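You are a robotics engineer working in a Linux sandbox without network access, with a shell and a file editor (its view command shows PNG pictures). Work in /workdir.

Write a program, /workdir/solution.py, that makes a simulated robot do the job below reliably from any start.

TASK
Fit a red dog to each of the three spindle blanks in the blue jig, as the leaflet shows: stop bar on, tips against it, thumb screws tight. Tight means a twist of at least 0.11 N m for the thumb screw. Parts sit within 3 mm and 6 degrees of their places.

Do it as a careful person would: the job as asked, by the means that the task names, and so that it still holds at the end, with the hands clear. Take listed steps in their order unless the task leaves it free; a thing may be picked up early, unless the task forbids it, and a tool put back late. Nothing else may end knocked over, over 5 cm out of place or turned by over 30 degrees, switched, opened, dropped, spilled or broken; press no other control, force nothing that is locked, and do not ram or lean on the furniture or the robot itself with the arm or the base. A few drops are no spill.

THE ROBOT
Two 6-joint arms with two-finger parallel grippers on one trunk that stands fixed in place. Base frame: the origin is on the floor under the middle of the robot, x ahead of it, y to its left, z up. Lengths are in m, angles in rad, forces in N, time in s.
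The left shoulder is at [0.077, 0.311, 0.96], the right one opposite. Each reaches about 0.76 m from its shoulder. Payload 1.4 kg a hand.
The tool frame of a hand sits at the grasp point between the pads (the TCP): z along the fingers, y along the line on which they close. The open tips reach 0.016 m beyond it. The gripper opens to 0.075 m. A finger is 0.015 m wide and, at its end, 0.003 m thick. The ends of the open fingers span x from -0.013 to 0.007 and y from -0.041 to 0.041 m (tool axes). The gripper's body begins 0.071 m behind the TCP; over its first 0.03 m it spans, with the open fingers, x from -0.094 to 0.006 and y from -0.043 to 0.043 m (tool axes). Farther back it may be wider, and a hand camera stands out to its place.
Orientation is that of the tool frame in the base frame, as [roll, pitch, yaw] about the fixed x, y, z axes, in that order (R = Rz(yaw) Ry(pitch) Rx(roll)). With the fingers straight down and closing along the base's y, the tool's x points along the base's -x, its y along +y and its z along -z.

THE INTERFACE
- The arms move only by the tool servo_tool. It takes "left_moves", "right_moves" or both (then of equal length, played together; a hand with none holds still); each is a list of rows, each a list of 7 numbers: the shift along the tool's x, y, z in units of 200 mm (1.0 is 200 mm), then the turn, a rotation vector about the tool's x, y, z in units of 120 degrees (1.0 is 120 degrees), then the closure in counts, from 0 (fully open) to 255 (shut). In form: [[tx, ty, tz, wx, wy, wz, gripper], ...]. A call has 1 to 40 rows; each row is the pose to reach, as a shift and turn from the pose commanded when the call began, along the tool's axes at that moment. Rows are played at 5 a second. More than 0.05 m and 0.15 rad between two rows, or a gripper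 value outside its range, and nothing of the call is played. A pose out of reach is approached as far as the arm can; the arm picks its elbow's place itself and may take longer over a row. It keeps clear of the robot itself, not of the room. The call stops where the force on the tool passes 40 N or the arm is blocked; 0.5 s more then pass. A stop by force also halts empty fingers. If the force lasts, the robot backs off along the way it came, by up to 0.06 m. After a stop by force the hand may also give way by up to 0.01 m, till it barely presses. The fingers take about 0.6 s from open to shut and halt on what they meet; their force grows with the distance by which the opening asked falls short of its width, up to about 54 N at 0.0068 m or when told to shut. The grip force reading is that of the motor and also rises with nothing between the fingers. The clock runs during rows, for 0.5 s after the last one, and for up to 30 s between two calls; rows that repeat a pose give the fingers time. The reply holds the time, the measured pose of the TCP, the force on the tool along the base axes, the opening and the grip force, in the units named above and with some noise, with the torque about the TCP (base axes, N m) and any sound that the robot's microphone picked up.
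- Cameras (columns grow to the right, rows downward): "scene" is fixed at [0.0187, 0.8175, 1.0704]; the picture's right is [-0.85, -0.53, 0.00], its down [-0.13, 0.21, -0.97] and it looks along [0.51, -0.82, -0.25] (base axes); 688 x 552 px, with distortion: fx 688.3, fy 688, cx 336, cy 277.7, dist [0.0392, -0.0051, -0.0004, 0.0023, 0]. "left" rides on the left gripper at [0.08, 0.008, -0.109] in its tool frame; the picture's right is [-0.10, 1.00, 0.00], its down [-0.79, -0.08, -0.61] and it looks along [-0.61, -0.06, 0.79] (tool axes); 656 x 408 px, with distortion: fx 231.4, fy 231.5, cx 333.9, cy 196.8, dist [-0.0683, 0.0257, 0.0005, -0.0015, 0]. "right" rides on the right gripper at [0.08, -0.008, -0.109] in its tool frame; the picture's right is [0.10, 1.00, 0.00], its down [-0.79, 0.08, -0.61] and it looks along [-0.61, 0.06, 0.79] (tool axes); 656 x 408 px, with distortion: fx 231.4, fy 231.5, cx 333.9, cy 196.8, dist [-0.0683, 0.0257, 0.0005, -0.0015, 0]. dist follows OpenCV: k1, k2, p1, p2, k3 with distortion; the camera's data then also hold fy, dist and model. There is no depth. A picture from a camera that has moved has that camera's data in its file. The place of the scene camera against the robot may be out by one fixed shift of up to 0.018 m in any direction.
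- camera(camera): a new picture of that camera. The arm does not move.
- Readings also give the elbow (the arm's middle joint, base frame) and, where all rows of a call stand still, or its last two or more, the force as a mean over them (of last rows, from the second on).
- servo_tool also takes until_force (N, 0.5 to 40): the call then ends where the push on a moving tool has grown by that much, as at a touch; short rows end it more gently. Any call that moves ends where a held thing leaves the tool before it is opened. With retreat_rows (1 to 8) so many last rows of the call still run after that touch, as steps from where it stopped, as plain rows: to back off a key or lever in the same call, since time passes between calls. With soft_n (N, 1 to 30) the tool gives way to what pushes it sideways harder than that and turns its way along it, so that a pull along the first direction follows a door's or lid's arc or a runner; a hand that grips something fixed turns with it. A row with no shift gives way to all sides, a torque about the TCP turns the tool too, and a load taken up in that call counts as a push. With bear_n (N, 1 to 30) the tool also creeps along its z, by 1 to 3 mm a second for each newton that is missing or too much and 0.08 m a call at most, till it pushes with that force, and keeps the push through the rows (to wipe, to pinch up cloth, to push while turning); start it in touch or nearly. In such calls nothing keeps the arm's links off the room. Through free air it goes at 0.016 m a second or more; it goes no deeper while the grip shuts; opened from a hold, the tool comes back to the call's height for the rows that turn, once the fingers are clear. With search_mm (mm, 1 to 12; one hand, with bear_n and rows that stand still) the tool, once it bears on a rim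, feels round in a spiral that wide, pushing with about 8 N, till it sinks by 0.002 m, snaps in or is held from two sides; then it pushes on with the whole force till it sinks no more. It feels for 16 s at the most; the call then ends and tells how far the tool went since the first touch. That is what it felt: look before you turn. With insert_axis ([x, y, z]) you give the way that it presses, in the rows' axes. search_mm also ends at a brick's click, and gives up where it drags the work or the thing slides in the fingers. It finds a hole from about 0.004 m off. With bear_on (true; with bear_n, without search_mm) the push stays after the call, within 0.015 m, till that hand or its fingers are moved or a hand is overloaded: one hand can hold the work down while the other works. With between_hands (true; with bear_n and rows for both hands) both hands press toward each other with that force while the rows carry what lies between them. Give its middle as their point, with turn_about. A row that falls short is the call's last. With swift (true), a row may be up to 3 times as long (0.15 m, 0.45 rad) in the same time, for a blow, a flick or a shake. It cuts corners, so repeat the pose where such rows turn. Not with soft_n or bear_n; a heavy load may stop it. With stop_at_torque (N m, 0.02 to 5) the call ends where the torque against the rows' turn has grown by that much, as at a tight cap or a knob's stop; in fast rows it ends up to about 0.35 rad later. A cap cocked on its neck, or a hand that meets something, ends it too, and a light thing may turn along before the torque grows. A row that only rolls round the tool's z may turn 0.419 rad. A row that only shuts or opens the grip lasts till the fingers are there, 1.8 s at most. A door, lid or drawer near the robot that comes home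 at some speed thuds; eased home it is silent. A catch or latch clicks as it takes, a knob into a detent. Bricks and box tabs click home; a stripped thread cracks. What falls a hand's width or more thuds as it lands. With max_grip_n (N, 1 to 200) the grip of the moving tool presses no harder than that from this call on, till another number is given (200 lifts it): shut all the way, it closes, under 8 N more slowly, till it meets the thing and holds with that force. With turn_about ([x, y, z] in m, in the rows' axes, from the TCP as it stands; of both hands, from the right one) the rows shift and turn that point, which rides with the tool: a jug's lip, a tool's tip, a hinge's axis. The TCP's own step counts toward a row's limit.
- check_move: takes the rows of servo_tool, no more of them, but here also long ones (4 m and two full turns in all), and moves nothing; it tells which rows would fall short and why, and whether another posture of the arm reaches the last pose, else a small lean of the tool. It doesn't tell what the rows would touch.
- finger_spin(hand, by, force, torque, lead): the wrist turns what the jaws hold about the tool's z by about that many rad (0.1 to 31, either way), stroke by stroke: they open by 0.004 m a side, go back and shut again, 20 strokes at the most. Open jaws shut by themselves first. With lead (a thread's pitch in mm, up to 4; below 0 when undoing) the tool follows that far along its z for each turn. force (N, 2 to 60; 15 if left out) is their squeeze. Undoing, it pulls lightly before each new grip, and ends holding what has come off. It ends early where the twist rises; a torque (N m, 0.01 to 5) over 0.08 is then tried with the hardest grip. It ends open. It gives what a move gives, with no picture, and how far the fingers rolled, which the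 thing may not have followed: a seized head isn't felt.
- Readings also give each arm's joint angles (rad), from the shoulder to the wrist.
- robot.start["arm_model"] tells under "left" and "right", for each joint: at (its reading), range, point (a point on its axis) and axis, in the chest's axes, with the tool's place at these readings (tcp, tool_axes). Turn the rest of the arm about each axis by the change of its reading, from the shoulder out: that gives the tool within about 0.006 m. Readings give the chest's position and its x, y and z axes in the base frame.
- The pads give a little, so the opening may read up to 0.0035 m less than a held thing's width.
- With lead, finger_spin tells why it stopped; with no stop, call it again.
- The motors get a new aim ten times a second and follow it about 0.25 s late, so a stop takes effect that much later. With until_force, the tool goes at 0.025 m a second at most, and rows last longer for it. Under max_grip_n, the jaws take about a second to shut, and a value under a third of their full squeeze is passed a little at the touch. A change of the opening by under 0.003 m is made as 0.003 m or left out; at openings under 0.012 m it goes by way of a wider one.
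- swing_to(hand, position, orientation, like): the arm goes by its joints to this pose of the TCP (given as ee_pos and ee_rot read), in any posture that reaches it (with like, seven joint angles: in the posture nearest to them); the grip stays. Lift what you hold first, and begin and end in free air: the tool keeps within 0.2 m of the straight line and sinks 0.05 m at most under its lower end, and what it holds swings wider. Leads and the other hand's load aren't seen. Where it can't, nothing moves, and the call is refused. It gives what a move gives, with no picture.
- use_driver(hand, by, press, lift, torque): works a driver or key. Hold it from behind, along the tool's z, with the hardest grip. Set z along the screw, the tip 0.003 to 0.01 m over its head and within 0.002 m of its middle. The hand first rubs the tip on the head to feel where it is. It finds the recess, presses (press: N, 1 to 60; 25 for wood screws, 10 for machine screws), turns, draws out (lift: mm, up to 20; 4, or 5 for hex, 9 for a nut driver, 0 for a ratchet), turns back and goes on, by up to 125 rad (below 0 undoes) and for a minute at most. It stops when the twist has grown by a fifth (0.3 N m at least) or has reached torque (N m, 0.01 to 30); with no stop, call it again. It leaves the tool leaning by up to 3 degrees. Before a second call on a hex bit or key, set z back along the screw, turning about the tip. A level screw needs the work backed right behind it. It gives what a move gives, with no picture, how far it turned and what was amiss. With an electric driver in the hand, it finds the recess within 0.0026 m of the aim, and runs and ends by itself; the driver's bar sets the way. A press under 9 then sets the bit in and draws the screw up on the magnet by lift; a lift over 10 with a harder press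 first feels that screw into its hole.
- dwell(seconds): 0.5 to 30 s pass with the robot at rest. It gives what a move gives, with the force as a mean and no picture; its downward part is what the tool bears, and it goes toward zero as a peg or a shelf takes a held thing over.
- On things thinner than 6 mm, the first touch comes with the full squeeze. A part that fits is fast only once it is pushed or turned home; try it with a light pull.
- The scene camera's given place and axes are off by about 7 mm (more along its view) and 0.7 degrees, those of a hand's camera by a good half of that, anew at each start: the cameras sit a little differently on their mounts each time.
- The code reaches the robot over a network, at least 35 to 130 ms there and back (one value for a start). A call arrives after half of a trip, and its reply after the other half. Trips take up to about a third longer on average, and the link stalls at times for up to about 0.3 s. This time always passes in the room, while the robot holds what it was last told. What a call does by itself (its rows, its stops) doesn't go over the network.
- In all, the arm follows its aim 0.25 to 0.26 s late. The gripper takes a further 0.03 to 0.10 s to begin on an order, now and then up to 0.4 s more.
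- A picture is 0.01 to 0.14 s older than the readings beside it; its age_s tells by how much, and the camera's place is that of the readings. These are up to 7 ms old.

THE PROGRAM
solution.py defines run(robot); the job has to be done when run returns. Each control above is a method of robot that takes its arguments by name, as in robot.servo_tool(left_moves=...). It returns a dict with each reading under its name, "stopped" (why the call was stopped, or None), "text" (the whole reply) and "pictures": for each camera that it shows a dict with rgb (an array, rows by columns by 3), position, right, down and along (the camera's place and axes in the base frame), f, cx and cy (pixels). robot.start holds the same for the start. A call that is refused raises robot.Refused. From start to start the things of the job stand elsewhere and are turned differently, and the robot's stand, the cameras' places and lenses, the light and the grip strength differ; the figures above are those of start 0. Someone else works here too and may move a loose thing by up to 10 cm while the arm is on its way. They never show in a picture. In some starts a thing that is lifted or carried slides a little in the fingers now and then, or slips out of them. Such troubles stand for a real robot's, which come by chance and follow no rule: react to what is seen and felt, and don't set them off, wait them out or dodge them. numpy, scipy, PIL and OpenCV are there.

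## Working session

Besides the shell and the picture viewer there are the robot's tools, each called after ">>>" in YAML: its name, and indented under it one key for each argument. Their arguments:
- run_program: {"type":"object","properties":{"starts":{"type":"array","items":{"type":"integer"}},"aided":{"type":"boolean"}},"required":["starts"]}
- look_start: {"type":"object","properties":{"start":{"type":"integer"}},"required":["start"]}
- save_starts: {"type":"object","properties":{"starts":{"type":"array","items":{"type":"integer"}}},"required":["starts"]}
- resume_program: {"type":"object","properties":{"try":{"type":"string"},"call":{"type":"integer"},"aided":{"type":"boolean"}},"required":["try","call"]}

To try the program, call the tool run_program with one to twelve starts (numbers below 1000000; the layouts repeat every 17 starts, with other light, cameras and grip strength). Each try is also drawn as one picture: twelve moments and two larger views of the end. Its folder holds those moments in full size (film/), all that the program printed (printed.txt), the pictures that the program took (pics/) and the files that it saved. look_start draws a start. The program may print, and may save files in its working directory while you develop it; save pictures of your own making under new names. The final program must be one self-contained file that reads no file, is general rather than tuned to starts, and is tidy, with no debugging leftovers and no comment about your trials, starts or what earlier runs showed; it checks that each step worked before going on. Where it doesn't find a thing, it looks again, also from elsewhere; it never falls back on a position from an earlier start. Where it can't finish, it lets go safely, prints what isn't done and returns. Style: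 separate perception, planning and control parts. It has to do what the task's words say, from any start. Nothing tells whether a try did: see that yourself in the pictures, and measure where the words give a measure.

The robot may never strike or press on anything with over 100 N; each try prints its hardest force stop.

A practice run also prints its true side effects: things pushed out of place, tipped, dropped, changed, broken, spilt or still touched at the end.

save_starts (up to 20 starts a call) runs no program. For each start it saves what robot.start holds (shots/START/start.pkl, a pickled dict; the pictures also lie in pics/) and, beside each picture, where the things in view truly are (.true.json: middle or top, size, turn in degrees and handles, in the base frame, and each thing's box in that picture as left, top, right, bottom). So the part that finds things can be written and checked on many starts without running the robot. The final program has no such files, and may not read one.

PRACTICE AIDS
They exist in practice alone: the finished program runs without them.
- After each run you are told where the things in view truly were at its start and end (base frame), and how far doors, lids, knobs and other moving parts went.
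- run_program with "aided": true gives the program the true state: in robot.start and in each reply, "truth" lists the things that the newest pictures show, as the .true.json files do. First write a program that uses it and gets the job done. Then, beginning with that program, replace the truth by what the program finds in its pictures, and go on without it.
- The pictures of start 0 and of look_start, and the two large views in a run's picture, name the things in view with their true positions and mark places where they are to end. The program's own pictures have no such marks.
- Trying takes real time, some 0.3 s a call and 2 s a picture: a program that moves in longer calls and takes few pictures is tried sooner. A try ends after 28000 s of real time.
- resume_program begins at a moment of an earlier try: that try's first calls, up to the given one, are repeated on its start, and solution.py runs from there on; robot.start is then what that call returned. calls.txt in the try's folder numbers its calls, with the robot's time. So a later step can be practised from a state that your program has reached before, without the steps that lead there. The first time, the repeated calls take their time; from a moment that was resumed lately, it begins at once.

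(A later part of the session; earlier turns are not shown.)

```bash
cd /workdir; cat src/00_head.py src/10_geometry.py src/20_models.py
```

```text
"""Fits three carrier dogs to three spindle blanks in the setting jig.

Order of work: stop bar, dogs, blanks, thumb screws. The hand cameras locate every
thing by fitting its outline, and the jig serves as the target that calibrates them.
Lengths are in metres and angles in radians, except in the drawings of the things (mm).
A pose is a 4 x 4 matrix in the base frame; a twist is a rotation vector and a shift.
"""
import contextlib
import copy
import itertools
from dataclasses import dataclass

import cv2
import numpy as np
from scipy.spatial import ConvexHull, cKDTree
from scipy.spatial.transform import Rotation

MM = 0.001
DEG = np.pi / 180
X, Y, Z = np.eye(3)
SIDES = ('left', 'right')
TABLE_TOP = 0.74
inv = np.linalg.inv
norm = np.linalg.norm


class Setback(Exception):
    """A step did not work out."""
# ======================================================================================
# Geometry and kinematics
# ======================================================================================

def unit(v):
    v = np.asarray(v, float)
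    return v / (norm(v, axis=-1, keepdims=True) + 1e-12)


def across(axis):
    """Two unit vectors square to an axis and to each other."""
    first = unit(np.cross(axis, np.eye(3)[np.argmin(np.abs(axis))]))
    return first, np.cross(unit(axis), first)


def shift(vector):
    """The pose of a shift, or the poses of many."""
    vector = np.asarray(vector, float)
    pose = np.tile(np.eye(4), vector.shape[:-1] + (1, 1))
    pose[..., :3, 3] = vector
    return pose


def turn(axis, angle=1.0):
    """The pose of a turn about an axis through the origin, or the poses of many."""
    vector = np.asarray(angle, float)[..., None] * np.asarray(axis, float)
    pose = np.tile(np.eye(4), vector.shape[:-1] + (1, 1))
    matrices = Rotation.from_rotvec(vector.reshape(-1, 3)).as_matrix()
    pose[..., :3, :3] = matrices.reshape(vector.shape[:-1] + (3, 3))
    return pose


def carry(pose, points):
    return np.asarray(points, float) @ pose[:3, :3].T + pose[:3, 3]


def carry_all(poses, points):
    """Points as each of many poses carries them."""
    return points @ np.swapaxes(poses[:, :3, :3], 1, 2) + poses[:, None, :3, 3]


def nudge(pose, twist):
    """Turns a pose about its own origin and shifts it, both along the base axes."""
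    moved = turn(twist[:3]) @ pose
    moved[:3, 3] = pose[:3, 3] + twist[3:]
    return moved


def swivel(pose, point, spin):
    """Turns a pose about a point of the base frame."""
    return shift(point) @ turn(spin) @ shift(-point) @ pose


def twist_between(start, end):
    """The twist that nudges one pose, or many, to others."""
    change = end[..., :3, :3] @ np.swapaxes(start[..., :3, :3], -1, -2)
    spin = Rotation.from_matrix(change.reshape(-1, 3, 3)).as_rotvec().reshape(change.shape[:-1])
    return np.concatenate([spin, end[..., :3, 3] - start[..., :3, 3]], -1)


def angle_between(a, b):
    return np.arccos(np.clip(np.sum(unit(a) * unit(b), axis=-1), -1, 1))


def heading(vector):
    return np.arctan2(vector[..., 1], vector[..., 0])


def grid(*axes):
    return np.stack(np.meshgrid(*axes, indexing='ij'), -1).reshape(-1, len(axes))


FINGERS_DOWN = turn(Y, np.pi)
UPPER_ARM, FOREARM = 0.264, np.hypot(0.245, 0.06)
ELBOW_STRAIGHT = np.pi / 2 - np.arctan2(0.245, 0.06)
WRIST_DROP = 0.074
WRIST_TO_TCP = np.array([-0.044, 0, -0.1663])
JOINT_LOW = np.array([-2.583, -1.535, ELBOW_STRAIGHT, -1.535, 0.035, -2.059])
JOINT_HIGH = np.array([3.019, 2.059, 3.054, 1.535, 3.106, 2.059])
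LINK_MASSES = ((1.2, (0, 0, 0.13)), (0.9, (0.12, 0, 0.05)), (0.45, (0, 0, -0.05)),
               (0.4, (0, 0, -0.02)), (0.75, (-0.035, 0, -0.1)))


def mirror(side):
    return 1 if side == 'left' else -1


class Chain:
    """The kinematics of one arm on a trunk that may stand a little askew."""

    def __init__(self, side, trunk=np.eye(4), offsets=np.zeros(6)):
        self.sign, self.offsets = mirror(side), offsets
        self.base = shift(0.96 * Z) @ trunk @ shift([0.06, 0.3 * self.sign, 0])

    def moved(self, pose):
        chain = copy.copy(self)
        chain.base = pose @ self.base
        return chain

    def links(self, joints):
        """Poses of shoulder, elbow, forearm end, wrist and tool."""
        q = np.moveaxis(np.asarray(joints, float), -1, 0)
        shoulder = self.base @ turn(Z, -self.sign * q[0]) @ shift(0.02 * X) @ turn(Y, q[1])
        elbow = shoulder @ shift(UPPER_ARM * Z) @ turn(Y, q[2] - np.pi / 2)
        forearm = elbow @ shift([0.245, 0, 0.06]) @ turn(Y, q[3] - np.pi / 2)
        wrist = forearm @ shift(-WRIST_DROP * Z) @ turn(X, self.sign * (q[4] - np.pi / 2))
        tool = wrist @ turn(Z, self.sign * q[5]) @ shift(WRIST_TO_TCP) @ FINGERS_DOWN
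        return shoulder, elbow, forearm, wrist, tool

    def tool(self, joints):
        return self.links(joints)[-1]

    def joints(self, pose):
        """Joint angles that give a tool pose (or many); not a number where it is out of reach."""
        hand = inv(self.base) @ pose @ FINGERS_DOWN
        wrist = hand[..., :3, 3] - hand[..., :3, :3] @ WRIST_TO_TCP
        bearing = heading(wrist)
        local = turn(Z, -bearing) @ hand
        swing = np.arcsin(np.clip(-local[..., 1, 2], -1, 1))
        pitch = np.arctan2(local[..., 0, 2], local[..., 2, 2])
        roll = np.arctan2(local[..., 1, 0], local[..., 1, 1])
        out = np.hypot(wrist[..., 0], wrist[..., 1]) - 0.02 + WRIST_DROP * np.sin(pitch)
        up = wrist[..., 2] + WRIST_DROP * np.cos(pitch)
        cosine = (out ** 2 + up ** 2 - UPPER_ARM ** 2 - FOREARM ** 2) / (2 * UPPER_ARM * FOREARM)
        bend = np.arccos(np.where(np.abs(cosine) <= 1, cosine, np.nan))
        lean = np.arctan2(out, up) - np.arctan2(FOREARM * np.sin(bend),
                                                UPPER_ARM + FOREARM * np.cos(bend))
        elbow = bend + ELBOW_STRAIGHT
        return np.stack([-self.sign * bearing, lean, elbow, pitch - lean - elbow + np.pi,
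                         self.sign * swing + np.pi / 2, self.sign * roll], -1)

    def room(self, joints):
        """How far the joints are from their limits and the elbow is from straight."""
        room = np.minimum(joints - self.offsets - JOINT_LOW, JOINT_HIGH + self.offsets - joints)
        room[..., 2] -= 0.4
        return np.nan_to_num(room.min(-1), nan=-1.0)

    def jacobian(self, joints):
        """The tool's twist per radian of each joint, a row to a joint."""
        tools = self.tool(np.asarray(joints)[..., None, :] + 1e-5 * np.eye(7, 6))
        return twist_between(tools[..., 6:, :, :], tools[..., :6, :, :]) / 1e-5

    def weight_torques(self, joints):
        """Roughly the torques that the arm's own weight puts on its joints."""
        links = self.links(np.asarray(joints)[..., None, :] + 1e-4 * np.eye(7, 6))
        energy = sum(9.8 * mass * (link @ (*middle, 1))[..., 2]
                     for link, (mass, middle) in zip(links, LINK_MASSES))
        return (energy[..., 6:] - energy[..., :6]) / 1e-4
# ======================================================================================
# Models of the things
# ======================================================================================

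class Shape:
    """A drawing made in mm and kept in m: edges for the cameras, convex solids for clearance.

    An edge point with a radius stands for the flank of a cylinder around that point.
    """

    def __init__(self, step):
        self.step = step
        self.strokes, self.solids, self.corners, self.colours = [], [], [], []

    def stroke(self, points, directions, radius=0.0):
        number = np.full(len(points), len(self.strokes))
        self.strokes.append((points * MM, np.broadcast_to(directions, points.shape),
                             np.full(len(points), radius * MM), number))

    def line(self, start, end, radius=0.0):
        start, end = np.array(start, float), np.array(end, float)
        count = max(1, round(norm(end - start) / self.step))
        share = (np.arange(count)[:, None] + 0.5) / count
        self.stroke(start + share * (end - start), unit(end - start), radius)

    def chain(self, points, closed=True):
        for k in range(len(points) - (not closed)):
            self.line(points[k], points[(k + 1) % len(points)])

    def arc(self, centre, plane, radius, first=0.0, last=2 * np.pi):
        count = max(8, round((last - first) * radius / self.step))
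        angle = first + (np.arange(count)[:, None] + 0.5) * (last - first) / count
        u, v = plane
        self.stroke(centre + radius * (np.cos(angle) * u + np.sin(angle) * v),
                    np.cos(angle) * v - np.sin(angle) * u)

    def solid(self, points, colour=None):
        hull = ConvexHull(np.array(points, float))
        self.solids.append(np.unique(hull.equations.round(5), axis=0) * [1, 1, 1, MM])
        self.corners.append(hull.points[hull.vertices] * MM)
        self.colours.append(colour)

    def prism(self, outline, offset, foot=True):
        near = np.array(outline, float)
        if foot:
            self.chain(near)
        self.chain(near + offset)
        for corner in near:
            self.line(corner, corner + offset)

    def box(self, x, y, z, foot=False, colour=None):
        outline = [(x[i], y[j], z[0]) for i, j in ((0, 0), (1, 0), (1, 1), (0, 1))]
        self.prism(outline, (z[1] - z[0]) * Z, foot)
        self.solid(grid(x, y, z), colour)

    def cylinder(self, start, end, radius, colour=None):
        u, v = across(np.subtract(end, start))
        angle = np.arange(16)[:, None] * np.pi / 8
        rim = radius * (np.cos(angle) * u + np.sin(angle) * v)
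        self.solid(np.r_[start + rim, end + rim], colour)

    def rod(self, start, end, radius, rims=(True, True), colour=None):
        for flank in (radius, -radius):
            self.line(start, end, flank)
        for drawn, centre in zip(rims, (start, end)):
            if drawn:
                self.arc(centre, across(np.subtract(end, start)), radius)
        self.cylinder(start, end, radius, colour)

    def notched_plate(self, place, thickness, half_length, foot, top, pitch, half_width, depth):
        """An upright plate with three V notches; place maps (along, through, up) to a point."""
        crest = [(-half_length, top)]
        for middle in (-pitch, 0, pitch):
            crest += [(middle - half_width, top), (middle, top - depth), (middle + half_width, top)]
        crest += [(half_length, top)]
        outline = [(-half_length, foot)] + crest + [(half_length, foot)]
        self.prism([place(a, 0, up) for a, up in outline],
                   np.subtract(place(0, thickness, 0), place(0, 0, 0)))
        for k in range(0, 12, 3):
            tooth = crest[max(k - 1, 0):k + 3]
            tooth += [(tooth[0][0], 0), (tooth[-1][0], 0)]
            self.solid([place(a, t, up) for a, up in tooth for t in (0, thickness)])

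    def finish(self):
        if self.strokes:
            self.points, self.directions, self.radii, self.numbers = (
                np.concatenate(column) for column in zip(*self.strokes))
        self.spheres = [(c.mean(0), norm(c - c.mean(0), axis=1).max()) for c in self.corners]
        every = np.concatenate(self.corners)
        self.low, self.high = every.min(0), every.max(0)
        self.middle, self.size = (self.low + self.high) / 2, norm(self.high - self.low) / 2
        return self

    def skin(self, spacing):
        """Points spread over the faces of the solids, and the solid that each lies on."""
        points, owners = [], []
        for number, corners in enumerate(self.corners):
            spread = []
            for a, b, c in corners[ConvexHull(corners).simplices]:
                count = int(max(norm(b - a), norm(c - a), norm(c - b)) / spacing * 2) + 1
                shares = grid(*[np.linspace(0, 1, count + 1)] * 2)
                spread.append(a + shares[shares.sum(1) < 1.001] @ [b - a, c - a])
            spread = np.concatenate(spread)
            kept = np.unique((spread / spacing).round(), axis=0, return_index=True)[1]
            points.append(np.r_[corners, spread[kept]])
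            owners.append(np.full(len(points[-1]), number))
        return np.concatenate(points), np.concatenate(owners)

    def edge_points(self, eye, chosen=slice(None)):
        """Where the edges lie for an eye at a point of the shape's frame."""
        points, directions = self.points[chosen], self.directions[chosen]
        radii = self.radii[chosen, None]
        sight = eye - points
        sight -= directions * np.sum(sight * directions, axis=1, keepdims=True)
        sine = np.clip(np.abs(radii) / (norm(sight, axis=1, keepdims=True) + 1e-9), 0, 1)
        sight = unit(sight)
        return (points + radii * np.sqrt(1 - sine ** 2) * np.cross(directions, sight)
                + np.abs(radii) * sine * sight)

    def hides(self, eye, points, swell):
        """Which points the solids hide from an eye, all in the shape's frame."""
        hidden = np.zeros(len(points), bool)
        rays = points - eye
        lengths = norm(rays, axis=1) + 1e-9
        for planes, (centre, radius) in zip(self.solids, self.spheres):
            along = np.clip(rays @ (centre - eye) / lengths ** 2, 0, 1)
            near = np.nonzero(norm(eye + along[:, None] * rays - centre, axis=1)
                              < radius + abs(swell))[0]
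            if len(near):
                slope = rays[near] @ planes[:, :3].T
                slope[slope == 0] = 1e-12
                crossing = (swell - planes[:, :3] @ eye - planes[:, 3]) / slope
                enters = np.where(slope < 0, crossing, 0).max(1)
                leaves = np.where(slope > 0, crossing, 1).min(1)
                hidden[near] |= np.maximum(enters, 0) < np.minimum(leaves, 1)
        return hidden

    def distances(self, points, limit):
        """Distance of each point from the solids, up to a limit; below zero inside."""
        result = np.full(len(points), limit)
        near = np.nonzero(((points > self.low - limit) & (points < self.high + limit)).all(1))[0]
        if len(near):
            for planes in self.solids:
                outside = (points[near] @ planes[:, :3].T + planes[:, 3]).max(1)
                result[near] = np.minimum(result[near], outside)
        return result


SLOT_X = (55.0, 0.0, -55.0)
SLOT_TOP, PIN_BLOCK_TOP, PIN_TOP, BORE_HEIGHT, BLANK_HEIGHT = 47.0, 44.0, 72.5, 59.1, 58.2
PIN_X, PIN_Y = 27.5, 26.0
BOARD_TOP, DOG_RAIL_TOP, SCREW_RAIL_TOP = 10.0, 46.0, 32.0
RAIL_X = (60.0, 0.0, -60.0)
RACK_Y, RACK_HEIGHT = (-50.0, 0.0, 50.0), 30.0
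DOG_TOP, DOG_TAIL, DOG_ON_EDGE = 16.4, 45.0, 78.3 * DEG
HEAD_RADIUS, HEAD_HEIGHT, COLLAR_END, SCREW_LENGTH = 10.9, 11.0, 15.4, 34.6
BLANK_LENGTH, BLANK_COLLAR = 140.0, 115.0
LEVEL = (X, Y)


def draw_jig():
    """Origin on the table under the middle slot; x along the slots, y toward the pins."""
    shape = Shape(2.5)
    shape.box((-94.4, 94.4), (-127.5, 51.3), (0, 11.6), colour='blue')
    shape.box((-74.9, 74.9), (-11.05, 11.05), (11.6, SLOT_TOP), colour='blue')
    shape.box((-74.9, 74.9), (18.1, 33.7), (11.6, PIN_BLOCK_TOP), colour='blue')
    for x in SLOT_X:
        shape.chain([(x + 3.33 * i, 6.28 * j, SLOT_TOP)
                     for i, j in ((-1, -1), (1, -1), (1, 1), (-1, 1))])
    for x in (-PIN_X, PIN_X):
        shape.rod((x, PIN_Y, PIN_BLOCK_TOP), (x, PIN_Y, PIN_TOP - 1.6), 4, (False, True))
        shape.arc((x, PIN_Y, PIN_TOP), LEVEL, 2.5)
    for face in (-30.1, -92.15):
        shape.notched_plate(lambda a, t, up: (a, face + t, up), 6.25, 71.1, 11.6, 59.7,
                            SLOT_X[0], 6.94, 7.1)
    for x, y in grid((-85.15, 85.15), (-118.25, 42.05)):
        shape.arc((x, y, 14), LEVEL, 4.36)
    return shape.finish()


def draw_dog_board(stocked):
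    """Origin on the table under the middle dog; x along the rails."""
    shape = Shape(3)
    for x in RAIL_X if stocked else ():
        shape.rod((x - 5.9, 0, DOG_RAIL_TOP + 12), (x + 5.9, 0, DOG_RAIL_TOP + 12), 12.1, colour='red')
    shape.box((-100, 100), (-105, 105), (0, BOARD_TOP), colour='wood')
    shape.box((-85, 85), (-14, 14), (BOARD_TOP, DOG_RAIL_TOP), colour='wood')
    shape.box((-85, 85), (-84, -56), (BOARD_TOP, SCREW_RAIL_TOP), colour='wood')
    for x in RAIL_X:
        shape.arc((x, -70, SCREW_RAIL_TOP), LEVEL, 3.4)
    return shape.finish()


def draw_blank_board(stocked):
    """Origin on the table under the middle blank; x along the blanks, toward their collars."""
    shape = Shape(3)
    for y in RACK_Y if stocked else ():
        tip = np.array([-BLANK_LENGTH / 2, y, RACK_HEIGHT])
        shape.rod(tip, tip + BLANK_COLLAR * X, 4, (True, False), 'steel')
        shape.rod(tip + BLANK_COLLAR * X, tip + BLANK_LENGTH * X, 5.8, colour='steel')
    shape.box((-100, 100), (-105, 105), (0, BOARD_TOP), colour='wood')
    for face in (-54, 30):
        shape.notched_plate(lambda a, t, up: (face + t, a, up), 8, 66, BOARD_TOP, 31.4,
                            RACK_Y[2], 6.9, 7.0)
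    return shape.finish()


def draw_leaflet():
    """Origin on the table under the middle of the sheet's lower edge; x away from the reader."""
    shape = Shape(6)
    sheet = [(0, -210, 2), (0, 210, 2), (138, 210, 265), (138, -210, 265)]
    shape.chain(sheet)
    shape.solid(sheet + [(4, -210, 0), (4, 210, 0), (190, -210, 0), (190, 210, 0)], 'white')
    return shape.finish()


def draw_bar():
    """Origin in the middle; y along the bar, z along its holes."""
    shape = Shape(2)
    shape.box((-8, 8), (-70, 70), (-11, 11), foot=True, colour='yellow')
    for y, z in grid((-PIN_X, PIN_X), (-11, 11)):
        shape.arc((0, y, z), LEVEL, 4.27)
    return shape.finish()


def draw_dog():
    """Origin in the bore; x along the bore, z toward the threaded hole."""
    shape = Shape(1)
    half, radius, boss, tail = 5.9, 12.1, 7.05, 3.0
    upper, lower = np.arccos(boss / radius), np.arccos(tail / radius)
    for x in (-half, half):
        shape.arc((x, 0, 0), (Y, Z), radius, -lower, upper)
        shape.arc((x, 0, 0), (Y, Z), radius, np.pi - upper, np.pi + lower)
        shape.arc((x, 0, 0), (Y, Z), 4.3)
        for sign in (-1, 1):
            shape.line((x, sign * boss, radius * np.sin(upper)), (x, sign * boss, DOG_TOP))
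            shape.line((x, sign * tail, -radius * np.sin(lower)), (x, sign * tail, -DOG_TAIL))
    shape.rod((-half, 0, 0), (half, 0, 0), radius, (False, False), 'red')
    for width, z in ((boss, DOG_TOP), (tail, -DOG_TAIL)):
        shape.chain([(i * half, j * width, z) for i, j in ((-1, -1), (1, -1), (1, 1), (-1, 1))])
        shape.solid(grid((-half, half), (-width, width), (0, z)), 'red')
    shape.arc((0, 0, DOG_TOP), LEVEL, 2.8)
    return shape.finish()


def draw_blank():
    """Origin in the middle; z from the tip toward the collar."""
    shape = Shape(1.5)
    half = BLANK_LENGTH / 2
    shape.rod((1 - half) * Z, (BLANK_COLLAR - half) * Z, 4, (True, False), 'steel')
    shape.rod((BLANK_COLLAR - half) * Z, (half - 1.4) * Z, 5.8, colour='steel')
    for end, chamfer, radius in ((-half, -1, 3), (half, 1.4, 4.4)):
        shape.arc(end * Z, LEVEL, radius)
        shape.cylinder((end - chamfer) * Z, end * Z, radius, 'steel')
    return shape.finish()


def draw_screw():
    """Origin in the middle of the head; z from the tip toward the head."""
    shape = Shape(1)
    top = HEAD_HEIGHT / 2
    shape.rod(top * Z, -top * Z, HEAD_RADIUS, colour='yellow')
    shape.rod(-top * Z, (top - COLLAR_END) * Z, 5.2, (False, True), 'yellow')
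    shape.rod((top - COLLAR_END) * Z, (top - SCREW_LENGTH) * Z, 2.5, (False, True), 'steel')
    return shape.finish()


def draw_furniture():
    """The table, the robot's own stand and the cabinet to its right, in the base frame."""
    shape = Shape(10)
    shape.solid(grid((150, 1200), (-900, 900), (600, TABLE_TOP / MM)))
    shape.solid(grid((-200, 150), (-450, 450), (600, 930)))
    shape.solid(grid((430, 1200), (-1200, -560), (600, 1100)))
    return shape.finish()


def draw_worktop():
    """The part of the table's top on which things are looked for, in the base frame."""
    shape = Shape(10)
    shape.solid(grid((200, 950), (-620, 650), (TABLE_TOP / MM - 1, TABLE_TOP / MM)))
    return shape.finish()


def draw_unknown():
    """Where things may stand before the table has been surveyed, in the base frame."""
    shape = Shape(10)
    shape.solid(grid((150, 1200), (-900, 900), (600, 785)))
    shape.solid([(x, y, z) for x, z in ((680, 740), (800, 1010), (1200, 740), (1200, 1010))
                 for y in (-900, 900)])
    return shape.finish()


# Rows of z, back edge x, inner face y and outer face y, measured from the pad.
FINGER_PROFILE = np.array([(16, -3, 0, 3.2), (4, -16.7, 0.4, 5.2), (-8, -26.9, 0.9, 6.9),
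                           (-30, -45.4, 2, 15.4), (-48, -62, 2.8, 22.6), (-66, -94, 3.7, 25)])


def draw_finger(sign):
    """One finger in the tool frame, with the gripper shut."""
    shape = Shape(1.2)
    z, back, inner, outer = FINGER_PROFILE.T
    front = 6.8 + (16 - z) * 0.01
    shape.chain(np.c_[front, sign * outer, z][:5], closed=False)
    shape.chain(np.c_[back, sign * (inner - 0.2), z][:4], closed=False)
    shape.chain(np.c_[front, sign * (inner - 0.2), z][1:], closed=False)
    shape.line((front[0], sign * 0.7, z[0]), (front[0], sign * 2.7, z[0]))
    shape.line((front[0] - 1, 0, z[0]), (back[0], 0, z[0]))
    rings = [[(front[k], sign * inner[k], z[k]), (front[k], sign * outer[k], z[k]),
              (back[k], sign * inner[k], z[k]), (back[k], sign * max(3, 0.6 * outer[k]), z[k])]
             for k in range(len(z))]
    for upper, lower in zip(rings, rings[1:]):
        shape.solid(upper + lower)
    return shape.finish()


def draw_hand():
    """The gripper's body and the wrist, in the tool frame."""
    shape = Shape(5)
    shape.solid(grid((-94, 7), (-50, 50), (-101, -64)))
    shape.cylinder((-44, 0, -101), (-44, 0, -200), 38)
    return shape.finish()


def draw_camera():
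    """The hand camera and its stalk, in the tool frame."""
    shape = Shape(5)
    shape.solid(carry(turn(Y, -37.6 * DEG), grid((-15, 15), (-23, 23), (-28, 2))) + (80, 0, -109))
    shape.cylinder((85, 0, -118), (-10, 0, -125), 9)
    return shape.finish()


def draw_link(*points):
    shape = Shape(10)
    for start, end in zip(points, points[1:]):
        shape.cylinder(start, end, 42)
    return shape.finish()


SHAPES = {'jig': draw_jig(), 'dog board': draw_dog_board(False),
          'full dog board': draw_dog_board(True), 'blank board': draw_blank_board(False),
          'full blank board': draw_blank_board(True),
          'leaflet': draw_leaflet(), 'bar': draw_bar(), 'dog': draw_dog(), 'blank': draw_blank(),
          'screw': draw_screw(), 'furniture': draw_furniture(), 'hand': draw_hand(),
          'camera': draw_camera(), 'finger+': draw_finger(1), 'finger-': draw_finger(-1),
          'worktop': draw_worktop(), 'unknown': draw_unknown(),
          'upper arm': draw_link((0, 0, 0), (0, 0, 290)),
          'forearm': draw_link((-30, 0, 0), (50, 0, 60), (280, 0, 60)),
          'wrist': draw_link((0, 0, 20), (0, 0, -100))}
SKINS = {kind: SHAPES[kind].skin(spacing * MM) for kind, spacing in (
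    ('bar', 4), ('dog', 3), ('blank', 3), ('screw', 2.5), ('finger+', 4), ('finger-', 4),
    ('hand', 12), ('camera', 8), ('jig', 12), ('dog board', 12), ('blank board', 12),
    ('full dog board', 12), ('full blank board', 12),
    ('leaflet', 30), ('worktop', 30), ('upper arm', 40), ('forearm', 30), ('wrist', 20))}


@dataclass(eq=False)
class Thing:
    kind: str
    pose: np.ndarray
    seated: bool = False

    @property
    def shape(self):
        return SHAPES[self.kind]

    @property
    def middle(self):
        return carry(self.pose, self.shape.middle)

    @property
    def lengthwise(self):
        return self.pose[:3, np.argmax(self.shape.high - self.shape.low)]

    def at(self, pose):
        return Thing(self.kind, pose)


def hand_things(pose, gap):
    """Fingers, body and camera of a hand at a tool pose."""
    return [Thing('finger+', pose @ shift(gap / 2 * Y)), Thing('finger-', pose @ shift(-gap / 2 * Y)),
            Thing('hand', pose), Thing('camera', pose)]


def arm_things(chain, joints, gap):
    *links, _, tool = chain.links(joints)
    return hand_things(tool, gap) + [Thing(kind, pose) for kind, pose
                                     in zip(('upper arm', 'forearm', 'wrist'), links)]


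FURNITURE, WORKTOP = Thing('furniture', np.eye(4)), Thing('worktop', np.eye(4))


def skin_of(things):
    return np.concatenate([carry(thing.pose, SKINS[thing.kind][0]) for thing in things])


def distances(points, things, limit):
    """The distance of each point from the nearest of some things, up to a limit."""
    low, high = points.min(0) - limit, points.max(0) + limit
    least = np.full(len(points), limit)
    for thing in things:
        middle = thing.middle
        if norm(middle - np.clip(middle, low, high)) < thing.shape.size:
            least = np.minimum(least, thing.shape.distances(carry(inv(thing.pose), points), limit))
    return least
```

```bash
cd /workdir; cat src/30_vision.py src/35_calibration.py
```

```text
# ======================================================================================
# Perception: pictures and outlines
# ======================================================================================

def stiffness(turns, shifts):
    """The weight matrix of a belief in a pose, from its standard deviations."""
    return np.diag(1 / np.r_[np.broadcast_to(turns, 3), np.broadcast_to(shifts, 3)] ** 2)


FREE = stiffness(20 * DEG, 15 * MM)
RESTING = stiffness(np.array([0.3, 0.3, 20]) * DEG, np.array([15, 15, 0.5]) * MM)
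FIXED = stiffness(0.001 * DEG, 0.001 * MM)
EDGE_NOISE = 1.0
SECTORS = 8
KN = 1.75
UNTOLD = 0.375


def disc(radius):
    return cv2.getStructuringElement(cv2.MORPH_ELLIPSE, (2 * radius + 1,) * 2)


def colour_masks(image):
    red, green, blue = np.moveaxis(cv2.GaussianBlur(image, (0, 0), 0.7) + 2, -1, 0)
    top = np.maximum(np.maximum(red, green), blue)
    low = np.minimum(np.minimum(red, green), blue)
    yellow = (np.minimum(red, green) - blue > 0.45 * top) & (red > 0.95 * green) & (top > 25)
    scarlet = (red > 1.75 * green) & (red > 1.75 * blue) & (top > 25)
    grey = top - low < 0.25 * top
    return {'yellow': yellow, 'red': scarlet,
            'blue': (blue > 1.45 * red) & (blue > 1.12 * green) & (top > 25),
            'wood': (red > 1.08 * green) & (red > 1.3 * blue) & (top > 25) & ~yellow & ~scarlet,
            'white': grey & (top > 70), 'steel': (top - low < 0.18 * top) & (top > 45)}


class Shot:
    """One picture of a hand camera, with the belief in where that camera was."""

    def __init__(self, picture, side, readings, gap, bystanders):
        self.side, self.readings, self.gap, self.bystanders = side, readings, gap, bystanders
        self.rgb = np.asarray(picture['rgb'], np.uint8)
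        self.lens = np.array([[picture['f'], 0, picture['cx']],
                              [0, picture.get('fy', picture['f']), picture['cy']], [0, 0, 1.0]])
        self.distortion = np.array(picture.get('dist', np.zeros(5)), float)
        self.pose, self.weight = np.eye(4), FIXED
        self.covered = np.zeros(self.rgb.shape[:2], bool)
        self.cache = {}

    @property
    def eye(self):
        return self.pose[:3, 3]

    def cached(self, key, make):
        if key not in self.cache:
            self.cache[key] = make()
        return self.cache[key]

    @property
    def image(self):
        return self.cached('image', lambda: self.rgb.astype(np.float32))

    def colour(self, name):
        return self.cached('colours', lambda: colour_masks(self.image))[name]

    def pixels(self, points, pose=None):
        """Pixels of base frame points; far outside the picture for those behind the lens."""
        pose = self.pose if pose is None else pose
        local = (points - pose[:3, 3]) @ pose[:3, :3]
        depth = np.maximum(local[..., 2], 1e-3)
        x, y = np.clip(local[..., 0] / depth, -2.5, 2.5), np.clip(local[..., 1] / depth, -2.5, 2.5)
        k1, k2, p1, p2, k3 = self.distortion
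        r2 = x * x + y * y
        gain = 1 + r2 * (k1 + r2 * (k2 + r2 * k3))
        bent = np.stack([x * gain + 2 * p1 * x * y + p2 * (r2 + 2 * x * x),
                         y * gain + p1 * (r2 + 2 * y * y) + 2 * p2 * x * y], -1)
        return np.where(local[..., 2:] > 0.015, bent * np.diag(self.lens)[:2] + self.lens[:2, 2], -1e4)

    def ray(self, pixel):
        flat = cv2.undistortPoints(np.array([[pixel]], float), self.lens, self.distortion).ravel()
        return unit(self.pose[:3, :3] @ np.r_[flat, 1])

    def cells(self, pixels):
        """Row and column of each pixel, and whether it is in the open part of the picture."""
        height, width = self.covered.shape
        column = np.clip(np.rint(pixels[..., 0]), 0, width - 1).astype(int)
        row = np.clip(np.rint(pixels[..., 1]), 0, height - 1).astype(int)
        inside = (column > 2) & (column < width - 3) & (row > 2) & (row < height - 3)
        return row, column, inside & ~self.covered[row, column]

    def silhouette(self, things, swell, colours=None):
        """The pixels that some things, or their solids of some colours, take up; a few pixels wider."""
        mask = np.zeros(self.covered.shape, np.uint8)
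        for thing in things:
            points, owners = SKINS[thing.kind]
            for owner, colour in enumerate(thing.shape.colours):
                if colours is None or colour in colours:
                    pixels = self.pixels(carry(thing.pose, points[owners == owner]))
                    pixels = pixels[np.abs(pixels).max(1) < 900].round().astype(np.int32)
                    if len(pixels) > 2:
                        cv2.fillConvexPoly(mask, cv2.convexHull(pixels), 1)
        return cv2.dilate(mask, disc(swell)) > 0

    def traces(self, colour, scenery):
        """1 where a colour shows that the scenery does not explain, 0 where it does not show."""
        shown = self.colour(colour).astype(np.uint8)
        explained = self.silhouette(scenery, 4, [colour]) | self.silhouette(scenery, 12, ['white'])
        if colour == 'steel':
            shown = cv2.dilate(shown, disc(1))
            explained |= cv2.erode(self.silhouette([WORKTOP], 0).astype(np.uint8), disc(8)) == 0
            explained |= self.silhouette([thing for thing in scenery if thing.kind == 'jig'], 4, [None])
        untold = self.covered | self.silhouette(self.bystanders, 4) | explained & (shown > 0)
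        return np.where(untold, np.float32(UNTOLD), shown)

    def sample(self, values, points):
        """A map's values where some points appear."""
        row, column, inside = self.cells(self.pixels(points))
        return np.where(inside, values[row, column], UNTOLD)

    def edge_maps(self, slack):
        """For each sector of directions: is there an edge that way within some pixels?"""
        def make():
            smooth = cv2.GaussianBlur(self.image, (0, 0), 0.8)
            du, dv = cv2.Sobel(smooth, -1, 1, 0) / 8, cv2.Sobel(smooth, -1, 0, 1) / 8
            angles = np.arange(SECTORS) * np.pi / SECTORS
            slopes = [norm(du * np.float32(np.cos(a)) + dv * np.float32(np.sin(a)), axis=2)
                      for a in angles]
            maps = []
            for k, slope in enumerate(slopes):
                sharp = np.maximum(slope - slopes[k - SECTORS // 2] - 0.5, 0)
                maps.append(cv2.GaussianBlur(cv2.dilate(sharp / (sharp + 4), disc(slack)), (0, 0),
                                             0.5 + slack / 2))
            return (255 * np.array(maps)).astype(np.uint8)
        return self.cached(slack, make)

    def find_edges(self, pixels, normals, reach, shiny, knurled):
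        """The offset along each normal to the likeliest edge, and that edge's clarity.

        shiny is 1 or -1 where a steel rod lies that way along the normal. Its highlights pass
        for edges, so only hue counts in a wide search and wherever it gets brighter inward.
        On a knurled flank the grooves do, so changes of shade count for little.
        """
        steps = np.arange(-reach - 1.5, reach + 1.51, 0.5)
        tangents = normals @ [[0, -1], [1, 0]]
        profile = 0
        for aside in (-1, 0, 1):
            spots = (pixels + aside * tangents)[:, None] + steps[:, None] * normals[:, None]
            profile = profile + cv2.remap(self.image, spots.astype(np.float32), None,
                                          cv2.INTER_CUBIC, borderMode=cv2.BORDER_REPLICATE) / 3
        change = profile[:, 3:] - profile[:, :-3]
        brighter = change.mean(2, keepdims=True)
        glare = brighter * shiny[:, None, None] > 0 if reach < 3 else shiny.any()
        change = np.where(glare, 1.8 * change - 1.75 * brighter, change)
        hue = unit(profile[knurled, 3:] + profile[knurled, :-3])
        change[knurled] = 1.8 * change[knurled] - KN * hue * np.sum(change[knurled] * hue, axis=2, keepdims=True)
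        slope = norm(change, axis=2) / 1.5
        middles = (steps[4:-1] + steps[1:-4]) / 2
        before, here, after = slope[:, :-2], slope[:, 1:-1], slope[:, 2:]
        offsets = middles + 0.25 * (before - after) / np.minimum(before - 2 * here + after, -1e-6)
        merit = ((here >= before) & (here > after) & (here > 2)) * here / (here + 12)
        merit = merit * np.exp(-0.5 * (middles / (0.8 * reach)) ** 2)
        best = np.arange(len(pixels)), merit.argmax(1)
        found = merit[best] > 0
        return np.where(found, offsets[best], 0), found * here[best] ** 2 / (here[best] ** 2 + 64)


def unhidden(eye, points, things, owner=None):
    """Which points, of an owner or of none, can be seen from an eye past some things."""
    seen = np.ones(len(points), bool)
    for thing in ([owner] if owner else []) + things:
        rays = points[seen] - eye
        to_middle = thing.middle - eye
        along = np.clip(rays @ to_middle / (np.sum(rays ** 2, axis=1) + 1e-12), 0, 1)
        if (norm(along[:, None] * rays - to_middle, axis=1) < thing.shape.size).any():
            back = inv(thing.pose)
            swell = 0.7 * MM if 'finger' in thing.kind and thing is not owner else -0.15 * MM
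            seen[seen] = ~thing.shape.hides(carry(back, eye), carry(back, points[seen]), swell)
    return seen


def outline(shot, view, thing, blockers, crop=True):
    """A thing's visible edge points from a camera pose, with their pixels, normals and numbers."""
    eye = view[:3, 3]
    points = carry(thing.pose, thing.shape.edge_points(carry(inv(thing.pose), eye)))
    pixels = shot.pixels(points, view)
    chosen = np.nonzero(shot.cells(pixels)[2] if crop else pixels[:, 0] > -1e3)[0]
    chosen = chosen[unhidden(eye, points[chosen], blockers, thing)]
    ahead = points[chosen] + 1e-4 * thing.shape.directions[chosen] @ thing.pose[:3, :3].T
    normals = unit(shot.pixels(ahead, view) - pixels[chosen]) @ [[0, 1], [-1, 0]]
    return points[chosen], pixels[chosen], normals, chosen


def uncrowded(pixels, normals, strokes):
    """Which edge points have no other edge running close beside them."""
    clear = np.ones(len(pixels), bool)
    if len(pixels):
        pairs = cKDTree(pixels).query_pairs(4.0, output_type='ndarray')
        a, b = np.r_[pairs, pairs[:, ::-1]].T
        step = pixels[b] - pixels[a]
        beside = np.abs(np.sum(step * normals[a], axis=1))
        parallel = np.abs(np.sum(normals[a] * normals[b], axis=1)) > 0.8
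        clear[a[(strokes[a] != strokes[b]) & parallel & (beside > 0.3) & (beside < 2.2)
                & (np.sum(step ** 2, axis=1) - beside ** 2 < 4)]] = False
    return clear


@dataclass
class Fit:
    """Poses and weights of the shots and then the things, and how well each thing matched."""
    poses: list
    weights: list
    match: np.ndarray
    support: np.ndarray


def align(shots, things, weights, scenery=(), reaches=(5, 3, 2, 2), shot_weights=None):
    """Moves the cameras and the things, against the weights of their present poses, until the
    things' outlines lie on the edges in the pictures. The scenery only blocks the view."""
    beliefs = [body.pose for body in list(shots) + list(things)]
    poses = list(beliefs)
    size = 6 * len(poses)
    prior = np.zeros((size, size))
    for k, weight in enumerate(list(shot_weights or [s.weight for s in shots]) + list(weights)):
        prior[6 * k:6 * k + 6, 6 * k:6 * k + 6] = weight
    for reach in reaches:
        placed = [thing.at(pose) for thing, pose in zip(things, poses[len(shots):])]
        blocks = []
        for (s, shot), (t, thing) in itertools.product(enumerate(shots), enumerate(placed)):
            blockers = placed[:t] + placed[t + 1:] + list(scenery) + shot.bystanders
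            points, pixels, normals, chosen = outline(shot, poses[s], thing, blockers)
            if reach < 3:
                kept = uncrowded(pixels, normals, thing.shape.numbers[chosen])
                points, pixels, normals, chosen = points[kept], pixels[kept], normals[kept], chosen[kept]
            shiny = -np.sign(thing.shape.radii[chosen]) * (thing.kind == 'blank')
            knurled = (np.abs(thing.shape.radii[chosen]) > 0.01) & (thing.kind == 'screw') & (KN > 0)
            if len(points) < 3:
                continue
            slope = np.stack([np.sum((shot.pixels(points + 1e-5 * axis, poses[s]) - pixels)
                                     * normals, axis=1) / 1e-5 for axis in (X, Y, Z)], 1)
            effect = np.c_[-np.cross(points - poses[s][:3, 3], slope), -slope,
                           np.cross(points - thing.pose[:3, 3], slope), slope]
            first = 6 * (len(shots) + t)
            blocks.append((t, np.r_[6 * s:6 * s + 6, first:first + 6], effect,
                           *shot.find_edges(pixels, normals, reach, shiny, knurled)))
        pull = prior @ np.concatenate([twist_between(*pair) for pair in zip(poses, beliefs)])
        step = np.zeros(size)
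        for width in reach / np.array([1, 2, 3, 4]):
            total, push = prior.copy(), pull.copy()
            for _, columns, effect, offsets, clarity in blocks:
                trust = clarity / (1 + ((offsets - effect @ step[columns]) / width) ** 2) ** 2
                weighted = effect.T * trust / EDGE_NOISE ** 2
                total[np.ix_(columns, columns)] += weighted @ effect
                push[columns] += weighted @ offsets
            step = np.linalg.solve(total, push)
        poses = [nudge(pose, twist) for pose, twist in zip(poses, step.reshape(-1, 6))]
    hits, support = np.zeros(len(things)), np.zeros(len(things))
    for t, columns, effect, offsets, clarity in blocks:
        hits[t] += np.sum((np.abs(offsets - effect @ step[columns]) < 0.8) & (clarity > 0.1))
        support[t] += len(offsets)
    spread = inv(total)
    return Fit(poses, [inv(spread[k:k + 6, k:k + 6]) for k in range(0, size, 6)],
               hits / np.maximum(support, 1), support)


def painted_points(shot, thing, blockers):
    """Visible points of a thing's coloured faces, by colour."""
    points, owners = SKINS[thing.kind]
    points = carry(thing.pose, points)
    colours = np.array(thing.shape.colours)[owners]
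    seen = unhidden(shot.eye, points, blockers, thing)
    return {name: points[seen & (colours == name)] for name in set(thing.shape.colours) - {None}}


def colour_match(shots, thing, scenery):
    """For each of a thing's colours, the share of its visible surface that has that colour."""
    counts = {}
    for shot in shots:
        for name, points in painted_points(shot, thing, scenery + shot.bystanders).items():
            row, column, inside = shot.cells(shot.pixels(points))
            near = cv2.dilate(shot.colour(name).astype(np.uint8), np.ones((3, 3)))
            counts[name] = counts.get(name, 0) + np.array([near[row, column][inside].sum(), inside.sum()])
    return {name: (hits + 1) / (count + 3) for name, (hits, count) in counts.items()}


def rate_guesses(shots, thing, offsets, scenery, slack):
    """How well a thing matches the pictures when it is shifted by each of some offsets."""
    edge_sum, edge_count, colour_sum, colour_count = np.zeros((4, len(offsets)))
    for shot in shots:
        blockers = scenery + shot.bystanders
        points, _, normals, _ = outline(shot, shot.pose, thing, blockers, crop=False)
        thin = slice(None, None, len(points) // 150 + 1)
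        sector = np.rint(heading(normals[thin]) / np.pi * SECTORS).astype(int) % SECTORS
        row, column, inside = shot.cells(shot.pixels(points[thin] + offsets[:, None]))
        edge_sum += np.sum(shot.edge_maps(slack)[sector, row, column] * inside, axis=1) / 255
        edge_count += inside.sum(1)
        for name, points in painted_points(shot, thing, blockers).items():
            thin = slice(None, None, len(points) // 80 + 1)
            row, column, inside = shot.cells(shot.pixels(points[thin] + offsets[:, None]))
            colour_sum += np.sum(shot.colour(name)[row, column] & inside, axis=1)
            colour_count += inside.sum(1)
    return edge_sum / (edge_count + 15) + 0.6 * colour_sum / (colour_count + 8)
# ======================================================================================
# Perception: where the hands and their cameras truly are
# ======================================================================================

def picture_pose(picture):
    """The camera pose that the motors' readings give."""
    axes = np.array([picture['right'], picture['down'], picture['along']], float).T
    pose = shift(picture['position'])
    pose[:3, :3] = Rotation.from_matrix(axes).as_matrix()
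    return pose


def read_pose(reply, side):
    pose = shift(reply[side + '_ee_pos'])
    pose[:3, :3] = Rotation.from_euler('xyz', reply[side + '_ee_rot']).as_matrix()
    return pose


ROUGH_CAMERA = stiffness(3 * DEG, 12 * MM)
CAMERA_SCATTER = stiffness(0.3 * DEG, 1.2 * MM)
USUAL_TORQUES = np.array([0, 9, 5, 0, 0, 0])
USUAL_SAG = np.array([0, 1, 0.3, 7, 7, 1]) / 1000
SAG_SPREAD = np.array([0.1, 1, 2, 6, 10, 10]) / 1000
TRUNK_SPREAD = np.array([0.5 * DEG, 0.8 * DEG, 3 * MM])


class Calibration:
    """How one arm's true joints differ from its readings, and the true seat of its camera."""

    def __init__(self, side, given_mount):
        self.side, self.given_mount = side, given_mount
        self.ideal = self.chain = Chain(side)
        self.mount = self.finger_mount = given_mount
        self.mount_weight = stiffness(0.5 * DEG, 6 * MM)
        self.sag, self.sightings = USUAL_SAG, []

    def errors(self, joints):
        """What has to be added to the readings in a posture, or in many."""
        return self.chain.offsets + self.sag * (self.ideal.weight_torques(joints) - USUAL_TORQUES)

    def place(self, shot):
        """Sets a shot's camera pose by the arm's readings, and marks what the hand covers."""
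        tool = self.chain.tool(shot.readings + self.errors(shot.readings))
        shot.pose = tool @ self.mount
        shot.weight = CAMERA_SCATTER if len(self.sightings) > 2 else ROUGH_CAMERA
        shot.covered = shot.silhouette(
            hand_things(shot.pose @ inv(self.finger_mount), shot.gap)[:3], 2)

    def fit_mount(self, shots):
        """Finds the camera's seat from the edges of the fingers; tells how well they matched."""
        best = None
        for offset in grid((-5, 0, 5), (-5, 0, 5), (-8, 0, 8)) * MM:
            mount, weight, match = self.given_mount @ shift(offset), self.mount_weight, 0
            for shot in shots:
                shot.pose, shot.covered = mount, np.zeros_like(shot.covered)
                fingers = hand_things(np.eye(4), shot.gap)[:2]
                fit = align([shot], fingers, [FIXED] * 2, shot_weights=[weight])
                mount, weight, match = fit.poses[0], fit.weights[0], match + fit.match.mean()
            if best is None or match > best[0]:
                best = match, mount, weight
        match, self.finger_mount, self.mount_weight = best
        self.mount = self.finger_mount
        return match / len(shots)


@dataclass
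class Sighting:
    """A thing that lies on the table as a camera saw it, and the weight of that view."""
    readings: np.ndarray
    mark: Thing
    seen: np.ndarray
    weight: np.ndarray


def root(*weights):
    """What scales a twist to standard deviations, under several independent errors."""
    return np.linalg.cholesky(inv(sum(inv(weight) for weight in weights))).T


def calibrate(calibrations):
    """Fits trunk, sag, joint offsets, camera seats and the sighted things to all sightings."""
    marks = list({id(s.mark): s.mark for c in calibrations for s in c.sightings}.values())
    starts = [mark.pose for mark in marks]
    roots = [np.array([root(s.weight, CAMERA_SCATTER) for s in c.sightings]) for c in calibrations]
    seats = [inv(root(c.mount_weight, stiffness(0.1 * DEG, 0.3 * MM))) for c in calibrations]

    def adopt(values):
        trunk, sag, arms, places = np.split(values, [3, 9, 33])
        roll, pitch, rise = trunk * TRUNK_SPREAD
        for c, own, seat in zip(calibrations, arms.reshape(2, 12), seats):
            c.chain = Chain(c.side, shift(rise * Z) @ turn([roll, pitch, 0]), own[:6] * 2.5 * DEG)
            c.sag = USUAL_SAG + sag * SAG_SPREAD
            c.mount = nudge(c.finger_mount, seat @ own[6:])
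        for mark, start, (yaw, x, y) in zip(marks, starts, 0.1 * places.reshape(-1, 3)):
            mark.pose = nudge(start, np.r_[0, 0, yaw, x, y, 0])

    def residuals(values):
        adopt(values)
        rows = [values]
        for c, own_roots in zip(calibrations, roots):
            if c.sightings:
                readings = np.array([s.readings for s in c.sightings])
                views = c.chain.tool(readings + c.errors(readings)) @ c.mount
                seen = np.array([s.mark.pose @ inv(s.seen) for s in c.sightings])
                rows.append((own_roots @ twist_between(seen, views)[..., None]).ravel())
        return np.concatenate(rows)

    values = np.zeros(33 + 3 * len(marks))
    for k in range(10):
        misfit = residuals(values)
        if k % 4 == 0:
            slopes = np.array([residuals(values + 1e-4 * e) - misfit for e in np.eye(len(values))]) / 1e-4
        trust = 1 / np.hypot(1, misfit / 2 * (k > 1))
        values = values - np.linalg.solve(slopes * trust @ slopes.T, slopes * trust @ misfit)
    adopt(values)
```

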